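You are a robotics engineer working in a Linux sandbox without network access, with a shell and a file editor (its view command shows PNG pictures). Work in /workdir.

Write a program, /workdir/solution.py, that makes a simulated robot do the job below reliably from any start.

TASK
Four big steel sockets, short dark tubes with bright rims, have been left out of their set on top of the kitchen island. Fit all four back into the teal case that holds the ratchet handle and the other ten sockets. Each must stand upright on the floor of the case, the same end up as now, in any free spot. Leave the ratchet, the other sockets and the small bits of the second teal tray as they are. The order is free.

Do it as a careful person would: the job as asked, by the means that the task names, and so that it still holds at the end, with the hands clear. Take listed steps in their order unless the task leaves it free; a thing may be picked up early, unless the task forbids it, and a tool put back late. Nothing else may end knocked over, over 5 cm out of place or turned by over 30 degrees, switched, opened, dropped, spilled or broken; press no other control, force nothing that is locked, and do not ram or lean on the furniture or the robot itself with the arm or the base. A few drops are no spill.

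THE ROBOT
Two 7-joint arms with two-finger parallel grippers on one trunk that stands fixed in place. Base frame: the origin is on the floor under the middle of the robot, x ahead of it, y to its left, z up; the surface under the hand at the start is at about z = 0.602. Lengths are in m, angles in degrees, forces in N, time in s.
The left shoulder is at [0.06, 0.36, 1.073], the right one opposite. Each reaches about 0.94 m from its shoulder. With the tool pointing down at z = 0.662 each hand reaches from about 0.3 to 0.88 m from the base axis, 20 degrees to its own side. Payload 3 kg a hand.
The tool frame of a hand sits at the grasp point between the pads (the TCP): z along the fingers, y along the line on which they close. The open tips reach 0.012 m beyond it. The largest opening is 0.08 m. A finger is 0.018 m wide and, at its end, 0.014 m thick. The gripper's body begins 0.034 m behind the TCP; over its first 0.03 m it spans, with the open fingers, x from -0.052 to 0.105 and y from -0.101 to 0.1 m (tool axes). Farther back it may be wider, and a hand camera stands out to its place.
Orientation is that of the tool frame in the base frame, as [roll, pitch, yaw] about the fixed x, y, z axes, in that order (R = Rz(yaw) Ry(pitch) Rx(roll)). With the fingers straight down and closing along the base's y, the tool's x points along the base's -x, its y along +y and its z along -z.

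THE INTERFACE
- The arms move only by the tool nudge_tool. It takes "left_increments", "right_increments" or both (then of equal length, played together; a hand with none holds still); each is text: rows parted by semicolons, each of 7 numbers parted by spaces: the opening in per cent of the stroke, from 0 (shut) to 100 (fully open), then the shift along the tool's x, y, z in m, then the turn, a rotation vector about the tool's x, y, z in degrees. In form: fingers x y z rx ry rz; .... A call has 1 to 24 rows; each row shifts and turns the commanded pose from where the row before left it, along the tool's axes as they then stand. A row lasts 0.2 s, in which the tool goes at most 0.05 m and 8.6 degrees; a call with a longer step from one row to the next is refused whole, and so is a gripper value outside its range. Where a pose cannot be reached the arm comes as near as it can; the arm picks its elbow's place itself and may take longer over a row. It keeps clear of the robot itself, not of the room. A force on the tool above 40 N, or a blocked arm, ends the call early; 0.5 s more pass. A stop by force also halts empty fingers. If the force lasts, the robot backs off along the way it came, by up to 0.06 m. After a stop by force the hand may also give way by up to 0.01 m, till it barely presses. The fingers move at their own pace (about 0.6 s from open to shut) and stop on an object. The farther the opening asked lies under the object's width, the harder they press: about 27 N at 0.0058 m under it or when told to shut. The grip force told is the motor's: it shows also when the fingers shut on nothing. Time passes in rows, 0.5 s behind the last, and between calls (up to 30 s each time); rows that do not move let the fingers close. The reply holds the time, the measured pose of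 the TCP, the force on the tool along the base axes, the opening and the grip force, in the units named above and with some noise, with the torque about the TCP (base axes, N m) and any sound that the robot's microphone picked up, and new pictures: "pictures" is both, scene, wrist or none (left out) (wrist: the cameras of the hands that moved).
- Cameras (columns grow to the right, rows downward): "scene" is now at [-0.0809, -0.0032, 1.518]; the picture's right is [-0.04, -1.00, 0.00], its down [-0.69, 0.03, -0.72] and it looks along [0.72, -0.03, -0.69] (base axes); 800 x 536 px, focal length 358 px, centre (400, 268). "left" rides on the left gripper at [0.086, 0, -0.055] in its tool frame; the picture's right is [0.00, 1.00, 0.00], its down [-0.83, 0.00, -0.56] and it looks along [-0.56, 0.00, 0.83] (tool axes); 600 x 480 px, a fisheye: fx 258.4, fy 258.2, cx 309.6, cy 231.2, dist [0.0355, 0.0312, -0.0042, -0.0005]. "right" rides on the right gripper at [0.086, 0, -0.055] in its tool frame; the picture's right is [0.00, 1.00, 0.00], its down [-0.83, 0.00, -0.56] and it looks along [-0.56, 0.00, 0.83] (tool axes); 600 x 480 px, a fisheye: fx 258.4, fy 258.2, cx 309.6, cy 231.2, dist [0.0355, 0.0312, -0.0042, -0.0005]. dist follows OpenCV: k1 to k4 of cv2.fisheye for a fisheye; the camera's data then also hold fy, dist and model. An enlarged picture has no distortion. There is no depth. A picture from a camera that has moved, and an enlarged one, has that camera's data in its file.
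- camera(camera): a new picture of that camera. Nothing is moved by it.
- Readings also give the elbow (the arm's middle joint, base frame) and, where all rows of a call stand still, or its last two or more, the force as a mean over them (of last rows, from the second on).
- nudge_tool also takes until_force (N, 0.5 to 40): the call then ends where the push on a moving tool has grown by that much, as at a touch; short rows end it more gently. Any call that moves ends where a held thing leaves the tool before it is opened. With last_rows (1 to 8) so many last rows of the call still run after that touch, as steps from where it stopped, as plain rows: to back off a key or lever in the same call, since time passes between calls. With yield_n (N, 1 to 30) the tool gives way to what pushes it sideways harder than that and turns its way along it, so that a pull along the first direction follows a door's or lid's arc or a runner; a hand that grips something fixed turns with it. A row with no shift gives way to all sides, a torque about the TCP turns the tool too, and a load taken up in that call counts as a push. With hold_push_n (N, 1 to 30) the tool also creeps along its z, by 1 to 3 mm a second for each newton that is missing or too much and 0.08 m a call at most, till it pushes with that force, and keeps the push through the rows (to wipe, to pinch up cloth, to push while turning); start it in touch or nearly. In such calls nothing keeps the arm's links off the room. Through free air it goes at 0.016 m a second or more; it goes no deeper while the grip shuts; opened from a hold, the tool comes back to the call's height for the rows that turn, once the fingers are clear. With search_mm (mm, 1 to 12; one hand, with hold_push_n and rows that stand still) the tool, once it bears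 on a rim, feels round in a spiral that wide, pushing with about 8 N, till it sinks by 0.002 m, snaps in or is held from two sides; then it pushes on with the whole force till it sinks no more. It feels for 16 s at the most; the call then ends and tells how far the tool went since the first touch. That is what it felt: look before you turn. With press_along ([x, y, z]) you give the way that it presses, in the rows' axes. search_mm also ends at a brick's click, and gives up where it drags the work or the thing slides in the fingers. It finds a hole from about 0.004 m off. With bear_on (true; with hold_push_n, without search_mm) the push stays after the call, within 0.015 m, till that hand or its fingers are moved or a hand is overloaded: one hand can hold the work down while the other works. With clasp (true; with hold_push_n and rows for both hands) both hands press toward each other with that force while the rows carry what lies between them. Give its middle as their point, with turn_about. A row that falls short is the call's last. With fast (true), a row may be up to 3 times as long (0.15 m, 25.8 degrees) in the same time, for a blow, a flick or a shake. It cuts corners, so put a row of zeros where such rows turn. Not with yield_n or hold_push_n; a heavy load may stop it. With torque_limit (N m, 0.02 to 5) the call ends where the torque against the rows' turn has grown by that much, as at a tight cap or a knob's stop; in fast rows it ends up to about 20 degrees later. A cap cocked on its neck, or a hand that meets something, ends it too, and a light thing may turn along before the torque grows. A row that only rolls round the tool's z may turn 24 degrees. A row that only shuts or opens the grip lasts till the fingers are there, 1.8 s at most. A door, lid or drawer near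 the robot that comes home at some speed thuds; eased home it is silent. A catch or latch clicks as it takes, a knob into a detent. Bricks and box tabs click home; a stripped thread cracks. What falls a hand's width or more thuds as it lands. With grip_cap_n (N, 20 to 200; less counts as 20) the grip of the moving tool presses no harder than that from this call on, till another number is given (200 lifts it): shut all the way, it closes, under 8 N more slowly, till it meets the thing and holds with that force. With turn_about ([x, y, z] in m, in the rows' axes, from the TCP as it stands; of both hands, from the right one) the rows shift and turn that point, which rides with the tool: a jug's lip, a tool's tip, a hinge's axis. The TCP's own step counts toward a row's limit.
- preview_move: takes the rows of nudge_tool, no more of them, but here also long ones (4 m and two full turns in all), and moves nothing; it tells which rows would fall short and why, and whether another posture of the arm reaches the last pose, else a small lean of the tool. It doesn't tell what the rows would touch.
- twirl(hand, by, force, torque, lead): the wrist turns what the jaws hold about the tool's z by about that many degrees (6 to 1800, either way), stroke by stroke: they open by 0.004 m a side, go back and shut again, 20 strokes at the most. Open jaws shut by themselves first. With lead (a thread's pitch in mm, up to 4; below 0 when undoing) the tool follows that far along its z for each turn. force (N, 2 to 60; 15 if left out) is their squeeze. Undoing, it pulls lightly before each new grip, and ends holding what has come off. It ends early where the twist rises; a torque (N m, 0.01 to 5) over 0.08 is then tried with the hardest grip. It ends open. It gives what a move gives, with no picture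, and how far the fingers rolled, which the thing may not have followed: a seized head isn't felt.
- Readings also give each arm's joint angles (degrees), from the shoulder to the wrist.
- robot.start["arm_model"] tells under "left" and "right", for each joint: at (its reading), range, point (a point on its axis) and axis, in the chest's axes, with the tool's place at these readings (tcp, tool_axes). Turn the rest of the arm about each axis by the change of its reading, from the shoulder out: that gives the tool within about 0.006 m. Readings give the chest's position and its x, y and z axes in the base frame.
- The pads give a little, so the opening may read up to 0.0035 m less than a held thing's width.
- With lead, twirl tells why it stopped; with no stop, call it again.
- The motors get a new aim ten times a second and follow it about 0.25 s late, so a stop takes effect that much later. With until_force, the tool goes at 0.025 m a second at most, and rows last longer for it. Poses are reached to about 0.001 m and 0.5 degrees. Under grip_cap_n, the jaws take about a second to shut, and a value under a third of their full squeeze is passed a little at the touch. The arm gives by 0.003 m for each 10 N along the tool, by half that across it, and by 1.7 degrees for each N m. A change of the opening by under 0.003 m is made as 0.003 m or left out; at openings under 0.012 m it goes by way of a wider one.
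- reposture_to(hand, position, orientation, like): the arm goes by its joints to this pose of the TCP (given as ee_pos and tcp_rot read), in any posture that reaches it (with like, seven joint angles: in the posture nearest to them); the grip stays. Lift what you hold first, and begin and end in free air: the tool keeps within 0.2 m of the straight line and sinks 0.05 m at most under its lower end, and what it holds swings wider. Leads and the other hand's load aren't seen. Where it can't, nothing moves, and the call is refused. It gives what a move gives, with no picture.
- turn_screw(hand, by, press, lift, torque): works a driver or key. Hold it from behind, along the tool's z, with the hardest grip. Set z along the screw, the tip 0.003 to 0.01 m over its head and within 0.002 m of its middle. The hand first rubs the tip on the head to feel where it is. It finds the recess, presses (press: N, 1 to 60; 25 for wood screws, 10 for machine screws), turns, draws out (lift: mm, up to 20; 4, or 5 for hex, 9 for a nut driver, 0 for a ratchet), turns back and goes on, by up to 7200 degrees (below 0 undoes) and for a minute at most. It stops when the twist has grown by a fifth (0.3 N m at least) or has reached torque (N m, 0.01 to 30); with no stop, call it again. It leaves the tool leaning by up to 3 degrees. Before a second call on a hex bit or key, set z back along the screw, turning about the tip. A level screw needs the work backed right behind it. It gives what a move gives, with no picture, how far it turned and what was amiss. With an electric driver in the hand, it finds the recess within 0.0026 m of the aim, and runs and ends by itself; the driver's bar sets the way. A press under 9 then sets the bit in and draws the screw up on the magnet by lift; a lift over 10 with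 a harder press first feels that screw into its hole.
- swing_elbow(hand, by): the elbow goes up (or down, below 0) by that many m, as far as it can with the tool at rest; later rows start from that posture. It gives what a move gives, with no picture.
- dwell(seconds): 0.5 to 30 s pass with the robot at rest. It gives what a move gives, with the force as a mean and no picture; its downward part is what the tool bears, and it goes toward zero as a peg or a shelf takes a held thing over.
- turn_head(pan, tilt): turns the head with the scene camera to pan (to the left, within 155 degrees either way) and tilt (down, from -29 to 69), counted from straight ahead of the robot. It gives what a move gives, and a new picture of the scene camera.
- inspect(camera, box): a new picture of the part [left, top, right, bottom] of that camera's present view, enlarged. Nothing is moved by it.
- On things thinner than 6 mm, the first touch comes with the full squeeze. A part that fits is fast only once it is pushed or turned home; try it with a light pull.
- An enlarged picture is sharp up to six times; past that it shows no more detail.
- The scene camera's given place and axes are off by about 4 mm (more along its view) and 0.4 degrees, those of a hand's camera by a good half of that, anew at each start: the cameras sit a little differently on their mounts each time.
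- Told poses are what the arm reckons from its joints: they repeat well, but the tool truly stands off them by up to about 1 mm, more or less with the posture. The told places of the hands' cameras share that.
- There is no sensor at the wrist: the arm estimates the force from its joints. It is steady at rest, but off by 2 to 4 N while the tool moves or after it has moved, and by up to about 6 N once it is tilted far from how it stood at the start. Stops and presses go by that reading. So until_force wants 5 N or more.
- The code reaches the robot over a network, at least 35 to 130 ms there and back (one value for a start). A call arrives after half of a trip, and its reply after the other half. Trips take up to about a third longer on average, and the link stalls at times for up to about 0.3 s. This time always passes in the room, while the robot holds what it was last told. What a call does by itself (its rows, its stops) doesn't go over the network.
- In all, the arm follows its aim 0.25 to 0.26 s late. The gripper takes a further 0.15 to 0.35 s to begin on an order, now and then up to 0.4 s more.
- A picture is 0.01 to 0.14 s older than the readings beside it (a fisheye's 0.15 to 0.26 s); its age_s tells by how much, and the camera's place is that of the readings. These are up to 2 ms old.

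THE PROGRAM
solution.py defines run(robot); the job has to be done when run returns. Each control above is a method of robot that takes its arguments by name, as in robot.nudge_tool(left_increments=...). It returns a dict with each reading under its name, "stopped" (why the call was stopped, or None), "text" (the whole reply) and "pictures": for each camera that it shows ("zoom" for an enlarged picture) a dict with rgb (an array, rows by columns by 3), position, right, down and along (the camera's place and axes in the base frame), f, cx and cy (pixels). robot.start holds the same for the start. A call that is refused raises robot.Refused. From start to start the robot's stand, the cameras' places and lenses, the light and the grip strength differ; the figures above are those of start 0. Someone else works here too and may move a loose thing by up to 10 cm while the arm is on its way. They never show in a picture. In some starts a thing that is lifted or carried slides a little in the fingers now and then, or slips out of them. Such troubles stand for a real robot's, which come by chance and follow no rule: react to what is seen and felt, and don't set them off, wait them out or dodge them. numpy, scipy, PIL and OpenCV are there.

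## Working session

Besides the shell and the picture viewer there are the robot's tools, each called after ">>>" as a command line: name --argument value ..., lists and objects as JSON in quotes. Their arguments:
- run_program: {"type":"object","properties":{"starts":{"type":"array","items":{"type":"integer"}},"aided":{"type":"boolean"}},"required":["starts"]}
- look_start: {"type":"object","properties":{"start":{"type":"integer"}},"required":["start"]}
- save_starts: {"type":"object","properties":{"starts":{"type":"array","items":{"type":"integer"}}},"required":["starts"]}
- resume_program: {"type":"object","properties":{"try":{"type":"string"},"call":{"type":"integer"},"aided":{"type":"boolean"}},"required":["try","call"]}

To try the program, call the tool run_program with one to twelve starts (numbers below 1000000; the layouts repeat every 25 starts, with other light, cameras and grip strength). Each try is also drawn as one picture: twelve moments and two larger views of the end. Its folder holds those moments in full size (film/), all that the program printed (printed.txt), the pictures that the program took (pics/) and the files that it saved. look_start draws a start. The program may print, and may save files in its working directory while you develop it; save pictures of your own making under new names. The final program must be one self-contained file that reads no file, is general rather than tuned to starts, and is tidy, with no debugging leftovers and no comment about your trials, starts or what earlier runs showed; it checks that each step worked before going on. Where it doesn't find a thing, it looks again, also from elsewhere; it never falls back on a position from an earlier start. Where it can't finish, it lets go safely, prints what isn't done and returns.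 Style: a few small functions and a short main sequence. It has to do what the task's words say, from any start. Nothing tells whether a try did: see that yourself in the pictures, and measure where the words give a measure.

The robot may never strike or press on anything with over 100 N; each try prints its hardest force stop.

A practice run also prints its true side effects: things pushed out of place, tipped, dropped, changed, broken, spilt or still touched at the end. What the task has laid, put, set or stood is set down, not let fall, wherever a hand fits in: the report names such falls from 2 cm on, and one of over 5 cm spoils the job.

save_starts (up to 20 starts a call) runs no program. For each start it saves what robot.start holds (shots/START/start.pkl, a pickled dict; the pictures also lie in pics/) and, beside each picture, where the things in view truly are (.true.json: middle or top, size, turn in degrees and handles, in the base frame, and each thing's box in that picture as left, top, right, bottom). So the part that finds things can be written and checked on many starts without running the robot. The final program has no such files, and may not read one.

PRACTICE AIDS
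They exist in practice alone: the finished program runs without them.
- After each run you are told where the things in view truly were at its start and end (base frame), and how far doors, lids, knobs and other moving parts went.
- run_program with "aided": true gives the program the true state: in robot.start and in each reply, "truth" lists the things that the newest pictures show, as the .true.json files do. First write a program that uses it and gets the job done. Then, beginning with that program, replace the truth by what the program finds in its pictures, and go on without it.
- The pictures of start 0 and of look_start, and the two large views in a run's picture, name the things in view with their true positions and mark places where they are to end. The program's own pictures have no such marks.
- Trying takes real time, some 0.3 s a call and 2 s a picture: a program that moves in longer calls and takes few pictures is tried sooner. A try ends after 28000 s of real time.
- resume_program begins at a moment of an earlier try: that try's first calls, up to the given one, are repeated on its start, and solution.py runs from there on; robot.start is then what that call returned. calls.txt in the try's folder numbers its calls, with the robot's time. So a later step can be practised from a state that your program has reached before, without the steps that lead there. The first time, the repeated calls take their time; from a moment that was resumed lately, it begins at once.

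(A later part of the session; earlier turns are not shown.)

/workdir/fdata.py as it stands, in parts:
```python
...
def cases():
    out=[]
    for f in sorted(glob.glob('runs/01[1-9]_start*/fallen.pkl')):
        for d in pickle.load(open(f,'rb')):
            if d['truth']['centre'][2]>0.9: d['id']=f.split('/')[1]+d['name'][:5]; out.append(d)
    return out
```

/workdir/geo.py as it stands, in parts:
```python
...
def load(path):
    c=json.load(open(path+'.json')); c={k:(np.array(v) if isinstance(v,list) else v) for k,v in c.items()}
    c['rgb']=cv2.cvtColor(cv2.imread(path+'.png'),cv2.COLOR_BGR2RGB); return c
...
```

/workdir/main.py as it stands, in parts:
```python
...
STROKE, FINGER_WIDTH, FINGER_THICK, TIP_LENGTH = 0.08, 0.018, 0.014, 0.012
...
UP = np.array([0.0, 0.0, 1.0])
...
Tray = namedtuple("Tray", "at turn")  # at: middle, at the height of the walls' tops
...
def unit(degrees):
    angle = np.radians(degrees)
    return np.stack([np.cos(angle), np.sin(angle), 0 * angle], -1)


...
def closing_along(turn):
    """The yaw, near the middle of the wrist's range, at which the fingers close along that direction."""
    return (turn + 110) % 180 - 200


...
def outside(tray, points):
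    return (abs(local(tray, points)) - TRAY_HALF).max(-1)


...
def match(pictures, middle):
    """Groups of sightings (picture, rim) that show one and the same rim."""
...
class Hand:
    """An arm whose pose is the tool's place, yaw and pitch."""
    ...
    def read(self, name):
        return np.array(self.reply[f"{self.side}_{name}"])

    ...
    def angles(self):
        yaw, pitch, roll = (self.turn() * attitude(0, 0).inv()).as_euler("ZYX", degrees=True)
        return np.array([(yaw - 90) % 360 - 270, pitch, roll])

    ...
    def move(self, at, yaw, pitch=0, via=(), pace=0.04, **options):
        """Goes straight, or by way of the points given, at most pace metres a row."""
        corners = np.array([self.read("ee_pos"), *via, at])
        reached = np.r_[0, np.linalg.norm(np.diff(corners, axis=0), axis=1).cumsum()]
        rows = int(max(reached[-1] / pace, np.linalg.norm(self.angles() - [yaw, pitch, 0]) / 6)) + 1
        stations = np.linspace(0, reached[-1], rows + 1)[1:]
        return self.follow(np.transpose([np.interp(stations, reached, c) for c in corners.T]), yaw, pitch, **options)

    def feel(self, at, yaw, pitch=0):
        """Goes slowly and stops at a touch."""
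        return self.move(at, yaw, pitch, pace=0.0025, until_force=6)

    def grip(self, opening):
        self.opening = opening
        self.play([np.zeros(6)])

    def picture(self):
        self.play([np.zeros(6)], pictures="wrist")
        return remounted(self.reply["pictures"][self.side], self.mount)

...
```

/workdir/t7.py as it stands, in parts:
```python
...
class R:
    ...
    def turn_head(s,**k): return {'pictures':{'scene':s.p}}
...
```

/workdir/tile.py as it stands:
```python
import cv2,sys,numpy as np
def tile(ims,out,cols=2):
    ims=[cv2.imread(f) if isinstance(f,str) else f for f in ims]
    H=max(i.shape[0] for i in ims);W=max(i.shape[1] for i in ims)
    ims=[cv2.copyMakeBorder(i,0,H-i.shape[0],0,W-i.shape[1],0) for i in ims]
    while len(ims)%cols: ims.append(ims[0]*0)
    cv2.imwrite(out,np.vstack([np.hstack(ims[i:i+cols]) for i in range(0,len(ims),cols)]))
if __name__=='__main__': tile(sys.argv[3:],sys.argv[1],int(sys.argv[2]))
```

```bash
cd /workdir && cat t9.py && cat geo.py && cat fdata.py && ls runs/012_start200/pics | head -30 && ls *.png | head -50
```

```text
import main as S,geo,glob,cv2,numpy as np,sys
from tile import tile
from scipy.spatial.transform import Rotation
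a=S.attitude(30,20,10);print((a*S.attitude(0,0).inv()).as_euler('ZYX',degrees=True))
class H:
    def __init__(s,run): s.f=sorted(glob.glob(f'runs/{run}/pics/*_left.png'))[1:];s.mount=np.zeros(6)
    def view(s,*a): return S.remounted(geo.load(s.f.pop(0)[:-4]),s.mount)
ims=[]
for run,off in (('009_start112',[0,0,0]),('009_start111',[.1,-.05,0])):
    h=H(run);p=geo.load(h.f[0][:-4])
    sc=S.survey(h,[S.Tray(np.array([.4,-.097,.94])+off,102),S.Tray(np.array([.445,.138,.94])+off,174)],0.15,True)
    lay=S.read_layout(sc);o=np.array([.41,.05,.93])+off;res=0.0005
    im=geo.ortho(S.remounted(p,h.mount),o,np.array([0,-1.,0]),np.array([-1.,0,0]),800,640,res)[...,::-1].copy()
    px=lambda P:np.int32(np.c_[400-(P[:,1]-o[1])/res,320-(P[:,0]-o[0])/res])
    for q,z in zip(px(sc.obstacles),sc.obstacles[:,2]): cv2.circle(im,q,1,(0,0,255) if z>.935 else (255,0,0))
    big=S.big_sockets(sc,lay);rest=list(sc.rims);start=lay.start
    org=sc.case.at+0.009*S.UP+lay.offset*S.unit(sc.case.turn+90)
    while big:
        spot=org+(start+lay.end)/2*S.unit(sc.case.turn);s=min(big,key=lambda s:np.linalg.norm(s.at-spot))
        ob=S.obstacles_for(sc._replace(rims=rest),s);path=S.route(ob,s,spot)
        print(S.plan_grip(ob,s,sorted(range(-200,-20,5),key=lambda y:abs(y+168))))
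        cv2.polylines(im,[px(path)],False,(0,255,0),1)
        big=[b for b in big if b is not s];rest=[b for b in rest if b is not s];start+=2*s.radius+0.003
    ims.append(im)
tile(ims,'a.png',2)
import numpy as np, cv2, json
def load(path):
    c=json.load(open(path+'.json')); c={k:(np.array(v) if isinstance(v,list) else v) for k,v in c.items()}
    c['rgb']=cv2.cvtColor(cv2.imread(path+'.png'),cv2.COLOR_BGR2RGB); return c
def project(c,P):
    d=P-c['position']; x,y,z=d@c['right'],d@c['down'],d@c['along']
    if 'dist' in c:
        r=np.hypot(x,y)+1e-12; t=np.arctan2(r,z); k=c['dist']
        s=t*(1+k[0]*t**2+k[1]*t**4+k[2]*t**6+k[3]*t**8)/r
    else: s=1/z
    return np.stack([c['f']*x*s+c['cx'],c.get('fy',c['f'])*y*s+c['cy']],-1)
def ortho(c,o,u,v,nu,nv,res):
    a,b=np.meshgrid((np.arange(nu)-nu/2)*res,(np.arange(nv)-nv/2)*res)
    P=o+a[...,None]*u+b[...,None]*v
    m=project(c,P).astype(np.float32)
    return cv2.remap(c['rgb'],m[...,0]-0.5,m[...,1]-0.5,cv2.INTER_CUBIC)
import pickle,glob,numpy as np
def cases():
    out=[]
    for f in sorted(glob.glob('runs/01[1-9]_start*/fallen.pkl')):
        for d in pickle.load(open(f,'rb')):
            if d['truth']['centre'][2]>0.9: d['id']=f.split('/')[1]+d['name'][:5]; out.append(d)
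    return out
000_left.json
000_left.png
000_right.json
000_right.png
000_scene.json
000_scene.png
003_scene.json
003_scene.png
006_left.json
006_left.png
008_left.json
008_left.png
011_left.json
011_left.png
013_left.json
013_left.png
016_left.json
016_left.png
018_left.json
018_left.png
021_left.json
021_left.png
024_left.json
024_left.png
027_left.json
027_left.png
039_left.json
039_left.png
042_left.json
042_left.png
a.png
b.png
m0.png
m12.png
m18.png
m24.png
m6.png
```

View /workdir/runs/012_start200/film.png

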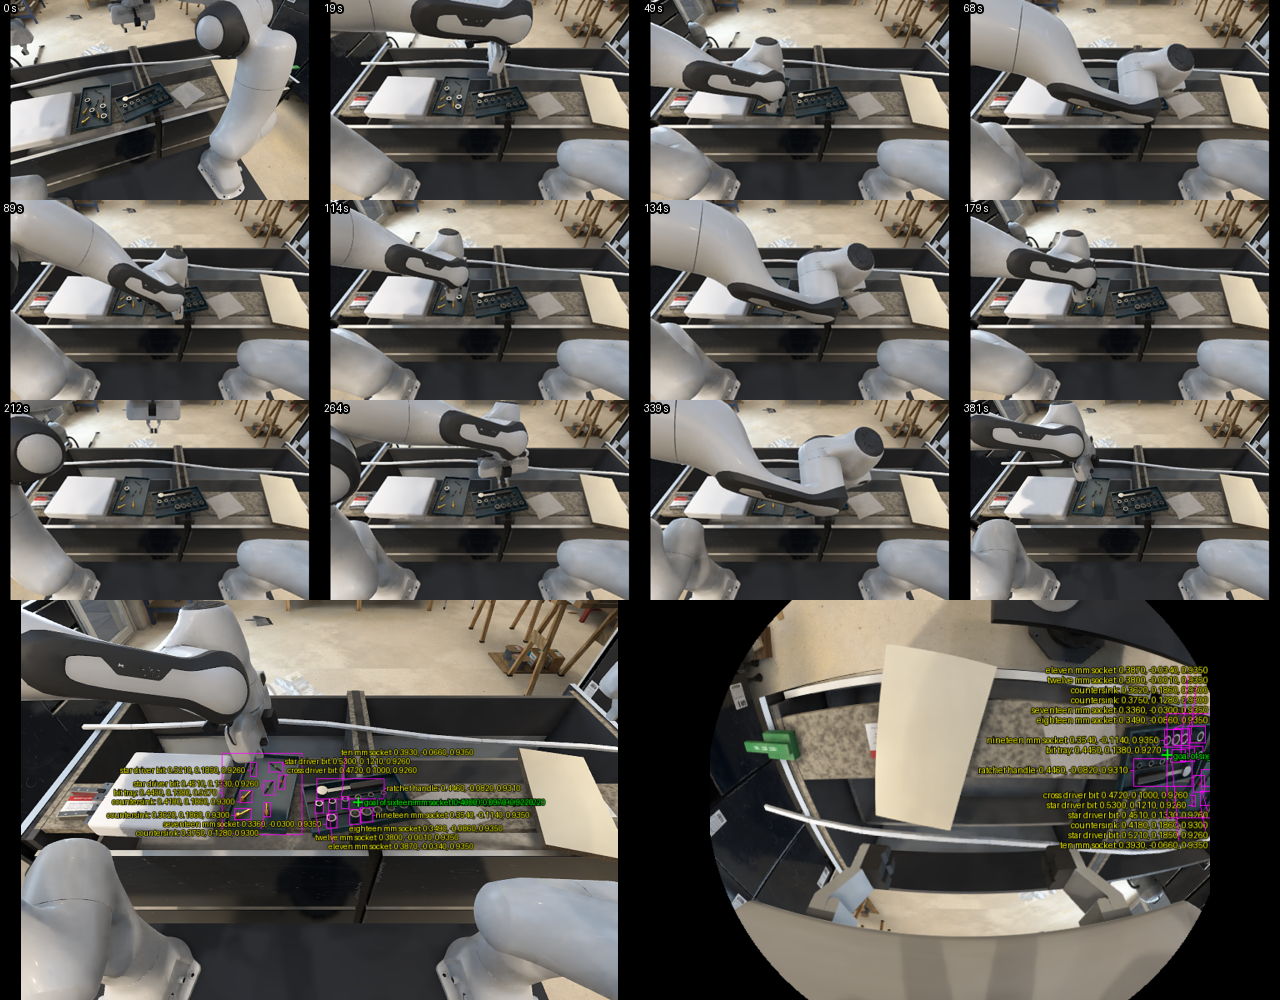

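```bash
cd /workdir && python t9.py
```

```text
[30. 20. 10.]
(-95, np.float64(0.9323967496146633))
(-100, np.float64(0.9323967496146633))
(-95, np.float64(0.9323967496146633))
(-65, np.float64(0.9323967496146633))
(-95, np.float64(0.9320727703957736))
(-105, np.float64(0.9320727703957736))
(-95, np.float64(0.9320727703957736))
(-65, np.float64(0.9320727703957736))
```

View /workdir/a.png

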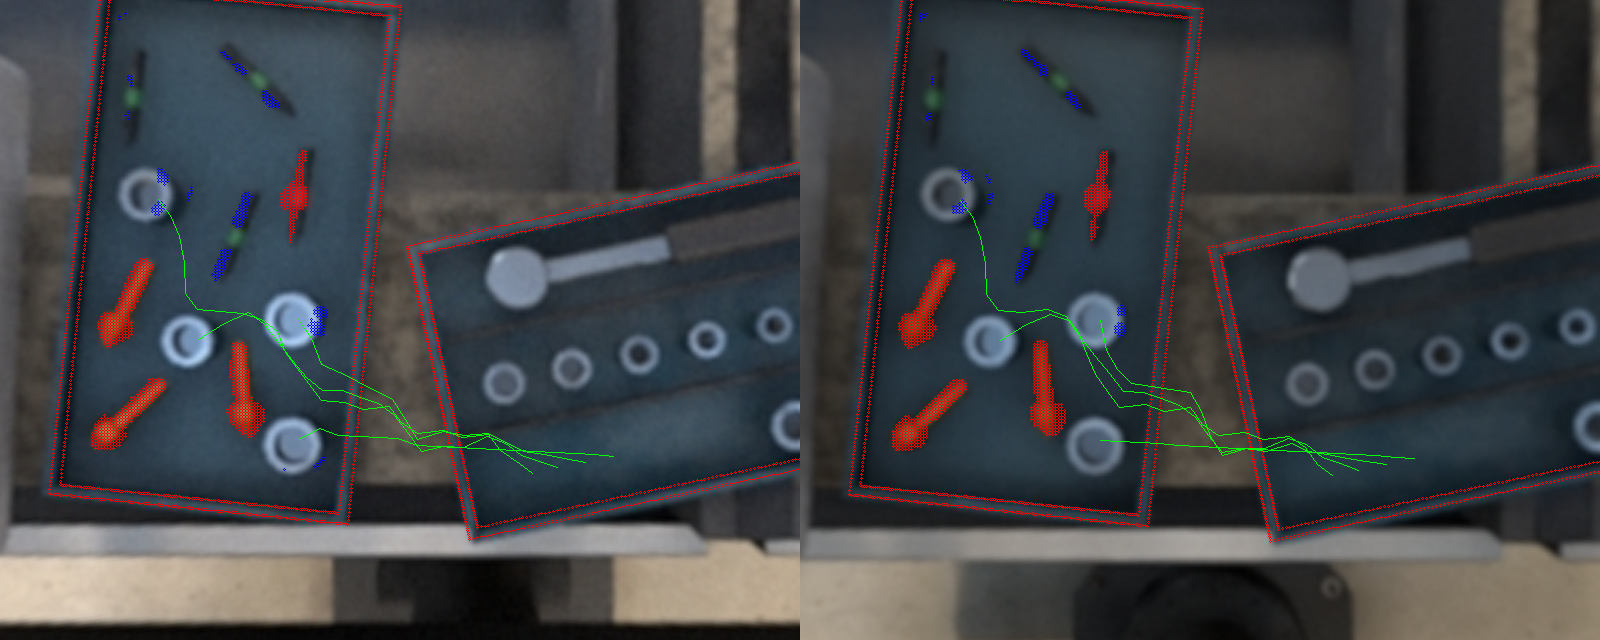

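```bash
cd /workdir && cat > t10.py <<'EOF'
import re,glob,ast,sys
for f in sorted(glob.glob(sys.argv[1]+'/log.txt')):
    rows=[]
    for l in open(f):
        m=re.match(r'(\d+) ([\d.]+) (\w+) (\d+) (uf)? ?(PIC)? ?(\[.*?\]) (\[.*?\]) ([\d.]+) (\[.*?\]) ?(.*)',l)
        if m: rows.append((int(m[1]),float(m[2]),m[5],ast.literal_eval(m[7]),float(m[9]),m[11]))
    out=[]
    for i in range(1,len(rows)-4):
        if rows[i-1][2] and not rows[i][2] and rows[i][4]<rows[i-1][4]-0.003:
            z0=rows[i][3][2];j=i+1
            while j<len(rows) and not rows[j][2] and 'left the' not in rows[j][5] and j<i+5: j+=1
            hi=rows[i+1][3][2]-z0>0.015 or rows[i+2][3][2]-z0>0.015
            r=rows[j]
            out.append(('H' if hi else 'l')+('DROP' if 'left the' in r[5] else '%+.1f'%((r[3][2]-z0)*1e3)))
    print(f.split('/')[1],*out)
EOF
python t10.py 'runs/012*'; python t10.py 'runs/00[789]*'; cat runs/012_start200/calls.txt | sed -n 95,104p | cut -c1-400
```

```text
012_start200 H-0.1 l-0.1 H-0.2 l+3.1 HDROP H+0.1
012_start201 H+0.0 l+0.2 H-0.1 l+0.0 H+0.0 l-0.1 H-0.1
012_start202 H+0.2 l+0.2 H+0.0 l-0.2 H-0.1 l-0.4 H+0.0
012_start203 H+1.5 l+0.2 HDROP H+19.9 H+4.8 l+0.1 HDROP l+0.0 HDROP
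012_start204 H-0.3 l-0.1 H-0.1 l+0.1 H-0.1 l+0.0 H-0.1
012_start205 H+0.1 l+0.2 H+0.2 l-0.1 H+0.1 l+0.0 H+0.1
012_start206 H-0.3 l-0.1 H+2.6 l+3.9 l-0.2 HDROP H-0.1
012_start207 H+0.2 l+0.3 HDROP HDROP H+5.1 l-0.2 H+0.0 l+0.1 H+0.2
012_start208 H+1.6 l+0.2 H+0.0 l+2.2 HDROP H-0.1
012_start209 H+0.0 l+0.0 H+0.1 l-0.1 H+0.0 l+0.0 H+0.1
012_start210 H-0.1 l+0.1 H+0.0 l+0.0 H+0.0 l+0.0 H-0.1
012_start211 HDROP H+0.2 l-0.1 H+0.0 l+0.1 H-0.4
009_start111 H-0.2 l+0.0 H+0.3 l-0.4 H+0.1 l-0.2 H-0.2
009_start112 H-0.2 l-0.2 H-0.2 l-0.2 H+0.1 l+0.2 H-0.1
009_start117 H+0.0 l-0.3 H+0.0 l-0.6 H+0.1 l-0.1 H+0.0
95 183.5 s nudge_tool
96 184.6 s nudge_tool
97 185.6 s nudge_tool
98 188.1 s nudge_tool
99 189.3 s nudge_tool
100 190.2 s nudge_tool
101 191.6 s nudge_tool
102 192.4 s nudge_tool
103 194.2 s nudge_tool
104 194.9 s nudge_tool
```

```bash
cd /workdir && cat exp2.py; python - <<'EOF'
import json,glob
f=sorted(glob.glob('/workdir/shots/0/pics/*.true.json'))[0]
t=json.load(open(f)); t=t['things'] if isinstance(t,dict) else t
for x in t:
    if 'teen' in x['name'] or 'case' in x['name']: print(x)
EOF
```

```text
def run(robot):
    import pickle
    def truth(r):
        t = r["truth"]
        return {x["name"]: x for x in (t["things"] if isinstance(t, dict) else t)}
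    hand, other = Hand(robot, "left"), Hand(robot, "right")
    other.move([0.35, -0.55, 1.22], 0)
    hand.move([0.45, 0.42, 1.22], 0)
    shots = []
    plain = hand.picture
    def picture():
        p = plain()
        shots.append((p, truth(hand.reply)))
        return p
    hand.picture = picture
    scene = look(hand, locate_trays(robot))
    layout = read_layout(scene)
    rng = np.random.default_rng(int(abs(robot.start["left_ee_pos"][1]) * 1e4) + int(robot.start["pictures"]["scene"]["rgb"].sum()))
    case, data = scene.case, []
    spot = case.at + RIM_OVER_WALL * UP + layout.offset * unit(case.turn + 90) + 0.06 * unit(case.turn)
    for socket in sorted(big_sockets(scene, layout), key=lambda s: -s.radius):
        name = min((n for n in shots[-1][1] if "teen mm" in n), key=lambda n: np.linalg.norm(shots[-1][1][n]["centre"] - socket.at), default=None)
        now = [s for s in scene.rims if np.linalg.norm(s.at - socket.at) < 0.06 and abs(s.radius - socket.radius) < 0.0004 and outside(case, s.at) > 0]
        if not now:
            continue
        socket = min(now, key=lambda s: np.linalg.norm(s.at - socket.at))
        try:
            yaw = take(hand, obstacles_for(scene, socket), socket, range(-120, -60, 5))
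        except Setback as e:
            print(e); withdraw(hand, scene); continue
        start = hand.read("ee_pos")
        name = min((n for n in shots[-1][1] if "teen mm" in n), key=lambda n: np.linalg.norm(shots[-1][1][n]["centre"] - socket.at))
        path = np.linspace(socket.at, spot, 100)
        edge = np.minimum(abs(outside(case, path) + 0.002), abs(outside(scene.tray, path) + 0.002))
        k = rng.choice(np.flatnonzero(edge < 0.011))
        hand.move(start + 0.027 * UP, yaw)
        hand.move(start + 0.027 * UP + path[k] - socket.at, yaw - 30, pace=0.015)
        hand.grip(hand.read("width") + 0.008)
        withdraw(hand, scene)
        shots.clear()
        scene = survey(hand, scene[:2], 0.15, False) or scene
        wide = list(shots)
        t = next((tr[name] for _, tr in wide if name in tr), None)
        print(name[:9], round(float(outside(case, path[k])) * 1e3), round(float(outside(scene.tray, path[k])) * 1e3), t and (np.round((t["centre"] - path[k])[:2] * 1e3), t["centre"][2], t["tilt"], t["yaw"]))
        if t and t["tilt"] > 3:
            shots.clear()
            focus = np.array(t["centre"]) + [*rng.normal(0, 0.004, 2), 0]
            for y in (-225, -135, -45, 45):
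                hand.view(focus, y, -15, 0.1)
            hand.view(focus, 0, 20, 0.12)
            data.append(dict(name=name, truth=t, wide=wide, close=list(shots), scene=[tuple(scene.case), tuple(scene.tray), [tuple(r) for r in scene.rims], scene.obstacles]))
    pickle.dump(data, open("fallen.pkl", "wb"))
{'name': 'nineteen mm socket', 'centre': [0.35, 0.1, 0.935], 'size': [0.026, 0.026, 0.026], 'yaw': 90.0, 'tilt': 0, 'foot_top_z': [0.922, 0.948], 'box': [81, -15, 133, 33]}
{'name': 'inside of the socket set case', 'top': [0.4, -0.097, 0.922], 'size': [0.24, 0.132], 'yaw': 102.0}
{'name': 'eighteen mm socket', 'centre': [0.41, 0.1, 0.935], 'size': [0.025, 0.025, 0.026], 'yaw': 90.0, 'tilt': 0, 'foot_top_z': [0.922, 0.948], 'box': [94, 40, 134, 76]}
{'name': 'seventeen mm socket', 'centre': [0.47, 0.17, 0.935], 'size': [0.024, 0.024, 0.026], 'yaw': 90.0, 'tilt': 0, 'foot_top_z': [0.922, 0.948], 'box': [153, 84, 186, 112]}
{'name': 'sixteen mm socket', 'centre': [0.4, 0.15, 0.935], 'size': [0.023, 0.023, 0.026], 'yaw': 90.0, 'tilt': 0, 'foot_top_z': [0.922, 0.948], 'box': [127, 23, 166, 58]}
{'name': 'socket set case', 'centre': [0.4, -0.097, 0.928], 'size': [0.26, 0.15, 0.022], 'yaw': 102.0, 'tilt': 0, 'foot_top_z': [0.917, 0.939], 'box': [-4, -47, 145, 161]}
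```

```bash
cd /workdir && cat > exp3.py <<'EOF'

STYLES = dict(A=(0.020, 0.005, 0.005), B=(0.023, 0.003, 0.005))


def run(robot):
    import pickle, time
    known = {}
    def note(r):
        t = r["truth"]
        fresh = {x["name"]: x for x in (t["things"] if isinstance(t, dict) else t)}
        known.update(fresh)
        return fresh
    note(robot.start)
    hand, other = Hand(robot, "left"), Hand(robot, "right")
    other.move([0.35, -0.55, 1.22], 0)
    hand.move([0.45, 0.42, 1.22], 0)
    note(robot.turn_head(pan=0, tilt=50))
    out = open("events.txt", "w")
    def trays():
        c, t = known["socket set case"], known["bit tray"]
        return Tray(np.array([*c["centre"][:2], 0.939]), c["yaw"]), Tray(np.array([*t["centre"][:2], 0.937]), t["yaw"])
    case, tray = trays()
    off = case.at - [0.4, -0.097, 0.939]
    yaw = closing_along(case.turn)
    lane = lambda u: case.at + 0.049 * unit(case.turn + 90) + u * unit(case.turn)
    def peek(name, at):
        hand.move([at[0] - 0.02 * np.cos(np.radians(hand.angles()[0])), at[1] - 0.02 * np.sin(np.radians(hand.angles()[0])), 1.03], hand.angles()[0])
        hand.picture()
        return note(hand.reply).get(name)
    def hop(name, via, goal, style, pick_yaw, put_yaw):
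        depth, clear, pace = STYLES[style]
        t = known[name]
        at = np.array(t["centre"]) + 0.013 * UP
        hand.opening = t["size"][0] + 0.007
        hand.move([*at[:2], 1.0], pick_yaw)
        hand.move([*at[:2], 0.968], pick_yaw)
        z = at[2] - depth + TIP_LENGTH
        hand.feel([*at[:2], z], pick_yaw)
        hand.grip(0)
        held = hand.read("width")
        height = 0.939 + clear + 0.026 - depth + TIP_LENGTH
        t0 = hand.reply["time_s"]
        msg = "ok"
        legs = [("lift", [*at[:2], height], pick_yaw, [], dict(pace=0.015)), ("turn", [*at[:2], height], yaw, [], {}),
                ("go", [*goal[:2], height], yaw, [[*v[:2], height] for v in via], dict(pace=pace, until_force=6)),
                ("turn2", [*goal[:2], height], put_yaw, [], {})]
        for leg, to, y, v, opt in legs:
            if leg.startswith("turn") and abs(hand.angles()[0] - y) < 3:
                continue
            hand.move(to, y, via=v, **opt)
            if hand.reply["stopped"] or hand.read("width") < held / 2:
                msg = leg + " " + ("DROP" if hand.read("width") < held / 2 else "STOP") + " w%.1f " % (hand.read("width") * 1e3) + str(hand.reply["stopped"])[14:60]
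                break
        p = hand.read("ee_pos")
        slide = None
        if msg == "ok":
            hand.feel([*goal[:2], 0.948 - depth + TIP_LENGTH - 0.004], put_yaw)
            slide = round((hand.read("ee_pos")[2] - (0.948 - depth + TIP_LENGTH)) * 1e3, 1)
            if hand.read("width") < held / 2:
                msg = "lower DROP"
        elif "STOP" in msg and hand.read("width") > held / 2:
            hand.move([*p[:2], p[2] + 0.025], yaw, pace=0.015)
            hand.move([*goal[:2], p[2] + 0.025], put_yaw, pace=0.02)
            hand.feel([*goal[:2], 0.93], put_yaw)
            slide = round((hand.read("ee_pos")[2] - (0.948 - depth + TIP_LENGTH)) * 1e3, 1)
        if hand.read("width") > held / 2:
            hand.grip(t["size"][0] + 0.004)
        hand.move([*hand.read("ee_pos")[:2], 1.0], hand.angles()[0], pace=0.02)
        before = np.array([tr.at[:2] for tr in trays()])
        n = peek(name, hand.read("ee_pos"))
        moved = np.round(np.linalg.norm(np.array([tr.at[:2] for tr in trays()]) - before, axis=1) * 1e3)
        event = msg != "ok" or slide > 1.2
        if event:
            print(style, name[:4], "in" if goal[1] < at[1] else "out", msg, "slide", slide, "t %.1f" % (hand.reply["time_s"] - t0), "hand", np.round((p - off)[:2] * 1e3), "tray %d case %d" % (outside(tray, p) * 1e3, outside(case, p) * 1e3),
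                  "->", n and (np.round((n["centre"] - off) * 1e3), n["tilt"]), "moved" * bool(moved.any()), moved if moved.any() else "", file=out, flush=True)
        else:
            print(style, "clean", file=out, flush=True)
        return event, bool(n) and n["tilt"] < 3 and n["centre"][2] > 0.9 and not moved.any()
    home = np.array([0.355, 0.103, 0]) + off
    mid = [np.array([0.36, 0.06, 0]) + off, np.array([0.352, 0.02, 0]) + off]
    events, fine = hop("nineteen mm socket", mid, lane(-0.005), "A", -95, yaw)
    name = "sixteen mm socket"
    if fine:
        e, fine = hop(name, [np.array([0.41, 0.125, 0]) * 0 + np.array([0.385, 0.11, 0]) + off, *mid], lane(0.06), "A", -95, yaw)
        events += e
    for k in range(28):
        if not fine or (k > 5 and not events):
            break
        at = np.array(known[name]["centre"])
        style = "AB"[k // 2 % 2]
        if outside(case, at) < 0:
            e, fine = hop(name, [m for m in mid[::-1] if m[1] > at[1] + 0.01], home, style, yaw, -95)
        else:
            e, fine = hop(name, [m for m in mid if m[1] < at[1] - 0.01], lane(0.06), style, -95, yaw)
        events += e
EOF
cat main.py exp3.py > solution.py && python -c "import solution"; python - <<'EOF'
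import json,glob
for f in sorted(glob.glob('/workdir/shots/0/pics/*scene.true.json')):
    t=json.load(open(f)); t=t['things'] if isinstance(t,dict) else t
    print([x['name'] for x in t if 'tray' in x['name']])
EOF
```

```text
[]
```

```bash
cd /workdir && python - <<'EOF'
import json,glob
for f in sorted(glob.glob('/workdir/shots/[01]/pics/*.true.json')):
    t=json.load(open(f)); t=t['things'] if isinstance(t,dict) else t
    print(f,len(t),[(x['name'],x.get('yaw')) for x in t if 'tray' in x['name']])
EOF
```

```text
/workdir/shots/0/pics/000_left.true.json 16 []
/workdir/shots/0/pics/000_right.true.json 16 []
/workdir/shots/0/pics/000_scene.true.json 16 []
/workdir/shots/1/pics/000_left.true.json 16 []
/workdir/shots/1/pics/000_right.true.json 16 []
/workdir/shots/1/pics/000_scene.true.json 16 []
```

```bash
cd /workdir && python - <<'EOF'
import json,glob,fdata
t=json.load(open('/workdir/shots/0/pics/000_scene.true.json')); t=t['things'] if isinstance(t,dict) else t
print([x['name'] for x in t])
c=fdata.cases()[0]
for p,tr in c['wide'][:4]: print([(n,x.get('yaw')) for n,x in tr.items() if 'socket' not in n or 'case' in n])
EOF
```

```text
['nineteen mm socket', 'inside of the socket set case', 'eighteen mm socket', 'seventeen mm socket', 'sixteen mm socket', 'white trim strip', 'white packing foam block', 'ratchet handle', 'star driver bit', 'seven mm socket', 'eight mm socket', 'six mm socket', 'countersink', 'nine mm socket', 'ten mm socket', 'socket set case']
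[('inside of the socket set case', 102.0), ('ratchet handle', 102.0), ('socket set case', 102.0)]
[('inside of the socket set case', 102.0), ('socket set case', 102.0)]
[('inside of the socket set case', 102.0), ('cross driver bit', 172.0), ('star driver bit', -134.0), ('bit tray', 174.0), ('countersink', 156.0), ('ratchet handle', 102.0)]
[('inside of the socket set case', 102.0), ('star driver bit', 174.0), ('bit tray', 174.0), ('countersink', 134.0), ('cross driver bit', 172.0)]
```

```bash
cd /workdir && python - <<'EOF'
s=open('exp3.py').read()
s=s.replace('''    def trays():''','''    known.setdefault("bit tray", dict(centre=np.array(known["socket set case"]["centre"]) + [0.045, 0.235, 0], yaw=174))
    def trays():''')
open('exp3.py','w').write(s)
EOF
cat main.py exp3.py > solution.py && python -c "import solution"
```

```text
(no output)
```

>>> run_program --starts '[0,1,2,3]' --aided true

```text
start 0: the program ran to its end; ended at 360 s after 185 calls; force stops 0; side effects: none; picture: runs/013_start0/film.png
truly, at the start (base frame, m): nineteen mm socket middle [0.35, 0.1, 0.935], turned 90.0 degrees; inside of the socket set case top [0.4, -0.097, 0.922], turned 102.0 degrees; eighteen mm socket middle [0.41, 0.1, 0.935], turned 90.0 degrees; seventeen mm socket middle [0.47, 0.17, 0.935], turned 90.0 degrees; sixteen mm socket middle [0.4, 0.15, 0.935], turned 90.0 degrees; white trim strip middle [0.655, -0.184, 0.922], turned 90.0 degrees; white packing foam block middle [0.42, 0.378, 0.942]; ratchet handle middle [0.446, -0.082, 0.931], turned 102.0 degrees; star driver bit middle [0.521, 0.185, 0.926], turned 174.0 degrees; seven mm socket middle [0.414, -0.163, 0.935], turned 102.0 degrees; eight mm socket middle [0.407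, -0.13, 0.935], turned 102.0 degrees; six mm socket middle [0.421, -0.195, 0.935], turned 102.0 degrees; countersink middle [0.418, 0.186, 0.93], turned 156.0 degrees; nine mm socket middle [0.4, -0.098, 0.935], turned 102.0 degrees; ten mm socket middle [0.393, -0.066, 0.935], turned 102.0 degrees; socket set case middle [0.4, -0.097, 0.928], turned 102.0 degrees
truly, at the end (base frame, m): nineteen mm socket middle [0.364, -0.105, 0.935], turned -47.0 degrees; inside of the socket set case top [0.405, -0.094, 0.922], turned 99.0 degrees; eighteen mm socket middle [0.41, 0.1, 0.935], turned 90.0 degrees; seventeen mm socket middle [0.47, 0.17, 0.935], turned 90.0 degrees; sixteen mm socket middle [0.339, -0.049, 0.935], turned 27.0 degrees; eleven mm socket middle [0.394, -0.03, 0.935], turned 99.0 degrees; ten mm socket middle [0.4, -0.063, 0.935], turned 99.0 degrees; twelve mm socket middle [0.389, 0.002, 0.935], turned 99.0 degrees; nine mm socket middle [0.405, -0.095, 0.935], turned 99.0 degrees; socket set case middle [0.405, -0.094, 0.928], turned 99.0 degrees; fifteen mm socket middle [0.362, -0.136, 0.935], turned 99.0 degrees; eight mm socket middle [0.41, -0.128, 0.935], turned 99.0 degrees; ratchet handle middle [0.451, -0.082, 0.931], turned 99.0 degrees; fourteen mm socket middle [0.367, -0.169, 0.935], turned 99.0 degrees; seven mm socket middle [0.416, -0.161, 0.935], turned 99.0 degrees; thirteen mm socket middle [0.373, -0.201, 0.935], turned 99.0 degrees

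start 1: the program crashed; ended at 6 s after 3 calls; force stops 0; side effects: none; picture: runs/013_start1/film.png
truly, at the start (base frame, m): nineteen mm socket middle [0.3, 0.15, 0.935], turned 90.0 degrees; inside of the socket set case top [0.35, -0.047, 0.922], turned 102.0 degrees; eighteen mm socket middle [0.36, 0.15, 0.935], turned 90.0 degrees; seventeen mm socket middle [0.42, 0.22, 0.935], turned 90.0 degrees; sixteen mm socket middle [0.35, 0.2, 0.935], turned 90.0 degrees; white packing foam block middle [0.37, 0.428, 0.942]; ratchet handle middle [0.396, -0.032, 0.931], turned 102.0 degrees; white trim strip middle [0.605, -0.134, 0.922], turned 90.0 degrees; star driver bit middle [0.471, 0.235, 0.926], turned 174.0 degrees; star driver bit middle [0.48, 0.171, 0.926], turned -134.0 degrees; nine mm socket middle [0.35, -0.048, 0.935], turned 102.0 degrees; ten mm socket middle [0.343, -0.016, 0.935], turned 102.0 degrees; eight mm socket middle [0.357, -0.08, 0.935], turned 102.0 degrees; countersink middle [0.368, 0.236, 0.93], turned 156.0 degrees; cross driver bit middle [0.422, 0.15, 0.926], turned 172.0 degrees; eleven mm socket middle [0.336, 0.016, 0.935], turned 102.0 degrees
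truly, at the end (base frame, m): nineteen mm socket middle [0.3, 0.15, 0.935], turned 90.0 degrees; inside of the socket set case top [0.35, -0.047, 0.922], turned 102.0 degrees; eighteen mm socket middle [0.36, 0.15, 0.935], turned 90.0 degrees; seventeen mm socket middle [0.42, 0.22, 0.935], turned 90.0 degrees; sixteen mm socket middle [0.35, 0.2, 0.935], turned 90.0 degrees; white packing foam block middle [0.37, 0.428, 0.942]; cream panel offcut middle [0.365, -0.579, 0.926], turned 76.0 degrees; star driver bit middle [0.471, 0.235, 0.926], turned 174.0 degrees; countersink middle [0.368, 0.236, 0.93], turned 156.0 degrees; cup hinge middle [0.386, 0.638, 0.926], turned 86.0 degrees; countersink middle [0.312, 0.236, 0.93], turned 134.0 degrees; star driver bit middle [0.401, 0.183, 0.926], turned 159.0 degrees; bit tray middle [0.395, 0.188, 0.927], turned 174.0 degrees; cup hinge middle [0.31, 0.628, 0.926], turned 94.0 degrees; star driver bit middle [0.48, 0.171, 0.926], turned -134.0 degrees; countersink middle [0.325, 0.178, 0.93], turned -173.0 degrees
Traceback (most recent call last):
  File "solution.py", line 508, in run
    known.setdefault("bit tray", dict(centre=np.array(known["socket set case"]["centre"]) + [0.045, 0.235, 0], yaw=174))
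                                                      ~~~~~^^^^^^^^^^^^^^^^^^^
KeyError: 'socket set case'

start 2: the program crashed; ended at 6 s after 3 calls; force stops 0; side effects: none; picture: runs/013_start2/film.png
truly, at the start (base frame, m): nineteen mm socket middle [0.3, 0.1, 0.935], turned 90.0 degrees; inside of the socket set case top [0.35, -0.097, 0.922], turned 102.0 degrees; eighteen mm socket middle [0.36, 0.1, 0.935], turned 90.0 degrees; seventeen mm socket middle [0.42, 0.17, 0.935], turned 90.0 degrees; sixteen mm socket middle [0.35, 0.15, 0.935], turned 90.0 degrees; white packing foam block middle [0.37, 0.378, 0.942]; star driver bit middle [0.471, 0.184, 0.926], turned 174.0 degrees; star driver bit middle [0.48, 0.121, 0.926], turned -134.0 degrees; countersink middle [0.368, 0.186, 0.93], turned 156.0 degrees; star driver bit middle [0.401, 0.133, 0.926], turned 159.0 degrees; bit tray middle [0.395, 0.138, 0.927], turned 174.0 degrees; white trim strip middle [0.605, -0.185, 0.922], turned 90.0 degrees; ratchet handle middle [0.396, -0.082, 0.931], turned 102.0 degrees; cross driver bit middle [0.422, 0.1, 0.926], turned 172.0 degrees; countersink middle [0.312, 0.186, 0.93], turned 134.0 degrees; nine mm socket middle [0.35, -0.098, 0.935], turned 102.0 degrees
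truly, at the end (base frame, m): nineteen mm socket middle [0.3, 0.1, 0.935], turned 90.0 degrees; inside of the socket set case top [0.35, -0.097, 0.922], turned 102.0 degrees; eighteen mm socket middle [0.36, 0.1, 0.935], turned 90.0 degrees; seventeen mm socket middle [0.42, 0.17, 0.935], turned 90.0 degrees; sixteen mm socket middle [0.35, 0.15, 0.935], turned 90.0 degrees; white packing foam block middle [0.37, 0.378, 0.942]; cream panel offcut middle [0.365, -0.63, 0.926], turned 76.0 degrees; cup hinge middle [0.386, 0.588, 0.926], turned 86.0 degrees; cup hinge middle [0.31, 0.578, 0.926], turned 94.0 degrees; white rag middle [0.337, -0.33, 0.918], its own corners [[0.423, -0.376, 0.918], [0.364, -0.239, 0.92], [0.252, -0.284, 0.907], [0.304, -0.422, 0.918]], 100% lying open; star driver bit middle [0.471, 0.184, 0.926], turned 174.0 degrees; countersink middle [0.368, 0.186, 0.93], turned 156.0 degrees; countersink middle [0.312, 0.186, 0.93], turned 134.0 degrees; bit tray middle [0.395, 0.138, 0.927], turned 174.0 degrees; star driver bit middle [0.401, 0.133, 0.926], turned 159.0 degrees; star driver bit middle [0.48, 0.121, 0.926], turned -134.0 degrees
Traceback (most recent call last):
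  File "solution.py", line 508, in run
    known.setdefault("bit tray", dict(centre=np.array(known["socket set case"]["centre"]) + [0.045, 0.235, 0], yaw=174))
                                                      ~~~~~^^^^^^^^^^^^^^^^^^^
KeyError: 'socket set case'

start 3: the program ran to its end; ended at 409 s after 220 calls; force stops 0; side effects: nut socket tipped; picture: runs/013_start3/film.png
truly, at the start (base frame, m): nineteen mm socket middle [0.35, 0.1, 0.935], turned 90.0 degrees; inside of the socket set case top [0.4, -0.097, 0.922], turned 102.0 degrees; eighteen mm socket middle [0.41, 0.1, 0.935], turned 90.0 degrees; seventeen mm socket middle [0.47, 0.17, 0.935], turned 90.0 degrees; sixteen mm socket middle [0.4, 0.15, 0.935], turned 90.0 degrees; white packing foam block middle [0.42, 0.378, 0.942]; ratchet handle middle [0.446, -0.082, 0.931], turned 102.0 degrees; countersink middle [0.418, 0.186, 0.93], turned 156.0 degrees; nine mm socket middle [0.4, -0.098, 0.935], turned 102.0 degrees; eight mm socket middle [0.407, -0.131, 0.935], turned 102.0 degrees; ten mm socket middle [0.393, -0.066, 0.935], turned 102.0 degrees; countersink middle [0.362, 0.186, 0.93], turned 134.0 degrees; seven mm socket middle [0.414, -0.163, 0.935], turned 102.0 degrees; eleven mm socket middle [0.386, -0.034, 0.935], turned 102.0 degrees; socket set case middle [0.4, -0.097, 0.928], turned 102.0 degrees; star driver bit middle [0.521, 0.184, 0.926], turned 174.0 degrees
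truly, at the end (base frame, m): nineteen mm socket middle [0.362, -0.112, 0.935], turned 21.0 degrees; inside of the socket set case top [0.4, -0.097, 0.922], turned 102.0 degrees; eighteen mm socket middle [0.41, 0.1, 0.935], turned 90.0 degrees; seventeen mm socket middle [0.47, 0.17, 0.935], turned 90.0 degrees; sixteen mm socket middle [0.334, 0.003, 0.933], turned 105.0 degrees; twelve mm socket middle [0.38, -0.001, 0.935], turned 102.0 degrees; eleven mm socket middle [0.386, -0.034, 0.935], turned 102.0 degrees; ten mm socket middle [0.393, -0.066, 0.935], turned 102.0 degrees; nine mm socket middle [0.4, -0.098, 0.935], turned 102.0 degrees; countersink middle [0.375, 0.128, 0.93], turned -173.0 degrees; socket set case middle [0.4, -0.097, 0.928], turned 102.0 degrees; ratchet handle middle [0.446, -0.082, 0.931], turned 102.0 degrees; cross driver bit middle [0.472, 0.1, 0.926], turned 172.0 degrees; eight mm socket middle [0.407, -0.131, 0.935], turned 102.0 degrees; star driver bit middle [0.451, 0.133, 0.926], turned 159.0 degrees; bit tray middle [0.445, 0.138, 0.927], turned 174.0 degrees
```

```bash
cd /workdir && for s in 0 3; do echo == $s; grep -c clean runs/013_start$s/events.txt; grep -v clean runs/013_start$s/events.txt; done
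```

```text
== 0
12
A nine in ok slide 19.9 t 19.3 hand [ 352. -114.] tray 185 case -24 -> (array([ 360., -109.,  935.]), 0)  
B sixt out go STOP w21.1  13 (left hand): the force on the tool changed slide 20.5 t 15.5 hand [349.   3.] tray 69 case -21 -> (array([355., 103., 935.]), 0)  
== 3
12
A nine in ok slide 20.2 t 18.4 hand [ 353. -113.] tray 184 case -25 -> (array([ 362., -112.,  935.]), 0)  
A sixt out go STOP w22.2  6 (left hand): the force on the tool changed  slide 0.2 t 15.2 hand [342. -28.] tray 101 case -32 -> (array([355., 103., 935.]), 0)  
B sixt out go STOP w22.2  6 (left hand): the force on the tool changed  slide -0.8 t 15.4 hand [342. -30.] tray 103 case -31 -> (array([356., 103., 935.]), 0)  
A sixt in ok slide 5.1 t 17.5 hand [338. -48.] tray 120 case -25 -> (array([340., -48., 935.]), 0)  
B sixt out go DROP w0.0  12 (left hand): the held thing left the tool; slide None t 6.4 hand [349.   8.] tray 63 case -16 -> (array([334.,   3., 933.]), 90)  
```

```bash
cd /workdir && python - <<'EOF'
s=open('exp3.py').read()
s=s.replace('''STYLES = dict(A=(0.020, 0.005, 0.005), B=(0.023, 0.003, 0.005))''','''STYLES = dict(A=(0.020, 0.005, 0.005), B=(0.020, 0.005, 0.005))''')
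s=s.replace('''    known.setdefault("bit tray"''','''    known.setdefault("socket set case", dict(centre=known["inside of the socket set case"]["top"], yaw=102))
    known.setdefault("bit tray"''')
s=s.replace('lane(-0.005)','lane(0.018)').replace('lane(0.06)','lane(0.072)')
s=s.replace('k > 5 and not events','k > 11 and not events').replace("range(28)","range(36)")
s=s.replace('''    for k in range(36):
''','''    for k in range(36):
        case, tray = trays()
''')
open('exp3.py','w').write(s)
EOF
cat main.py exp3.py > solution.py && python -c "import solution"
```

```text
(no output)
```

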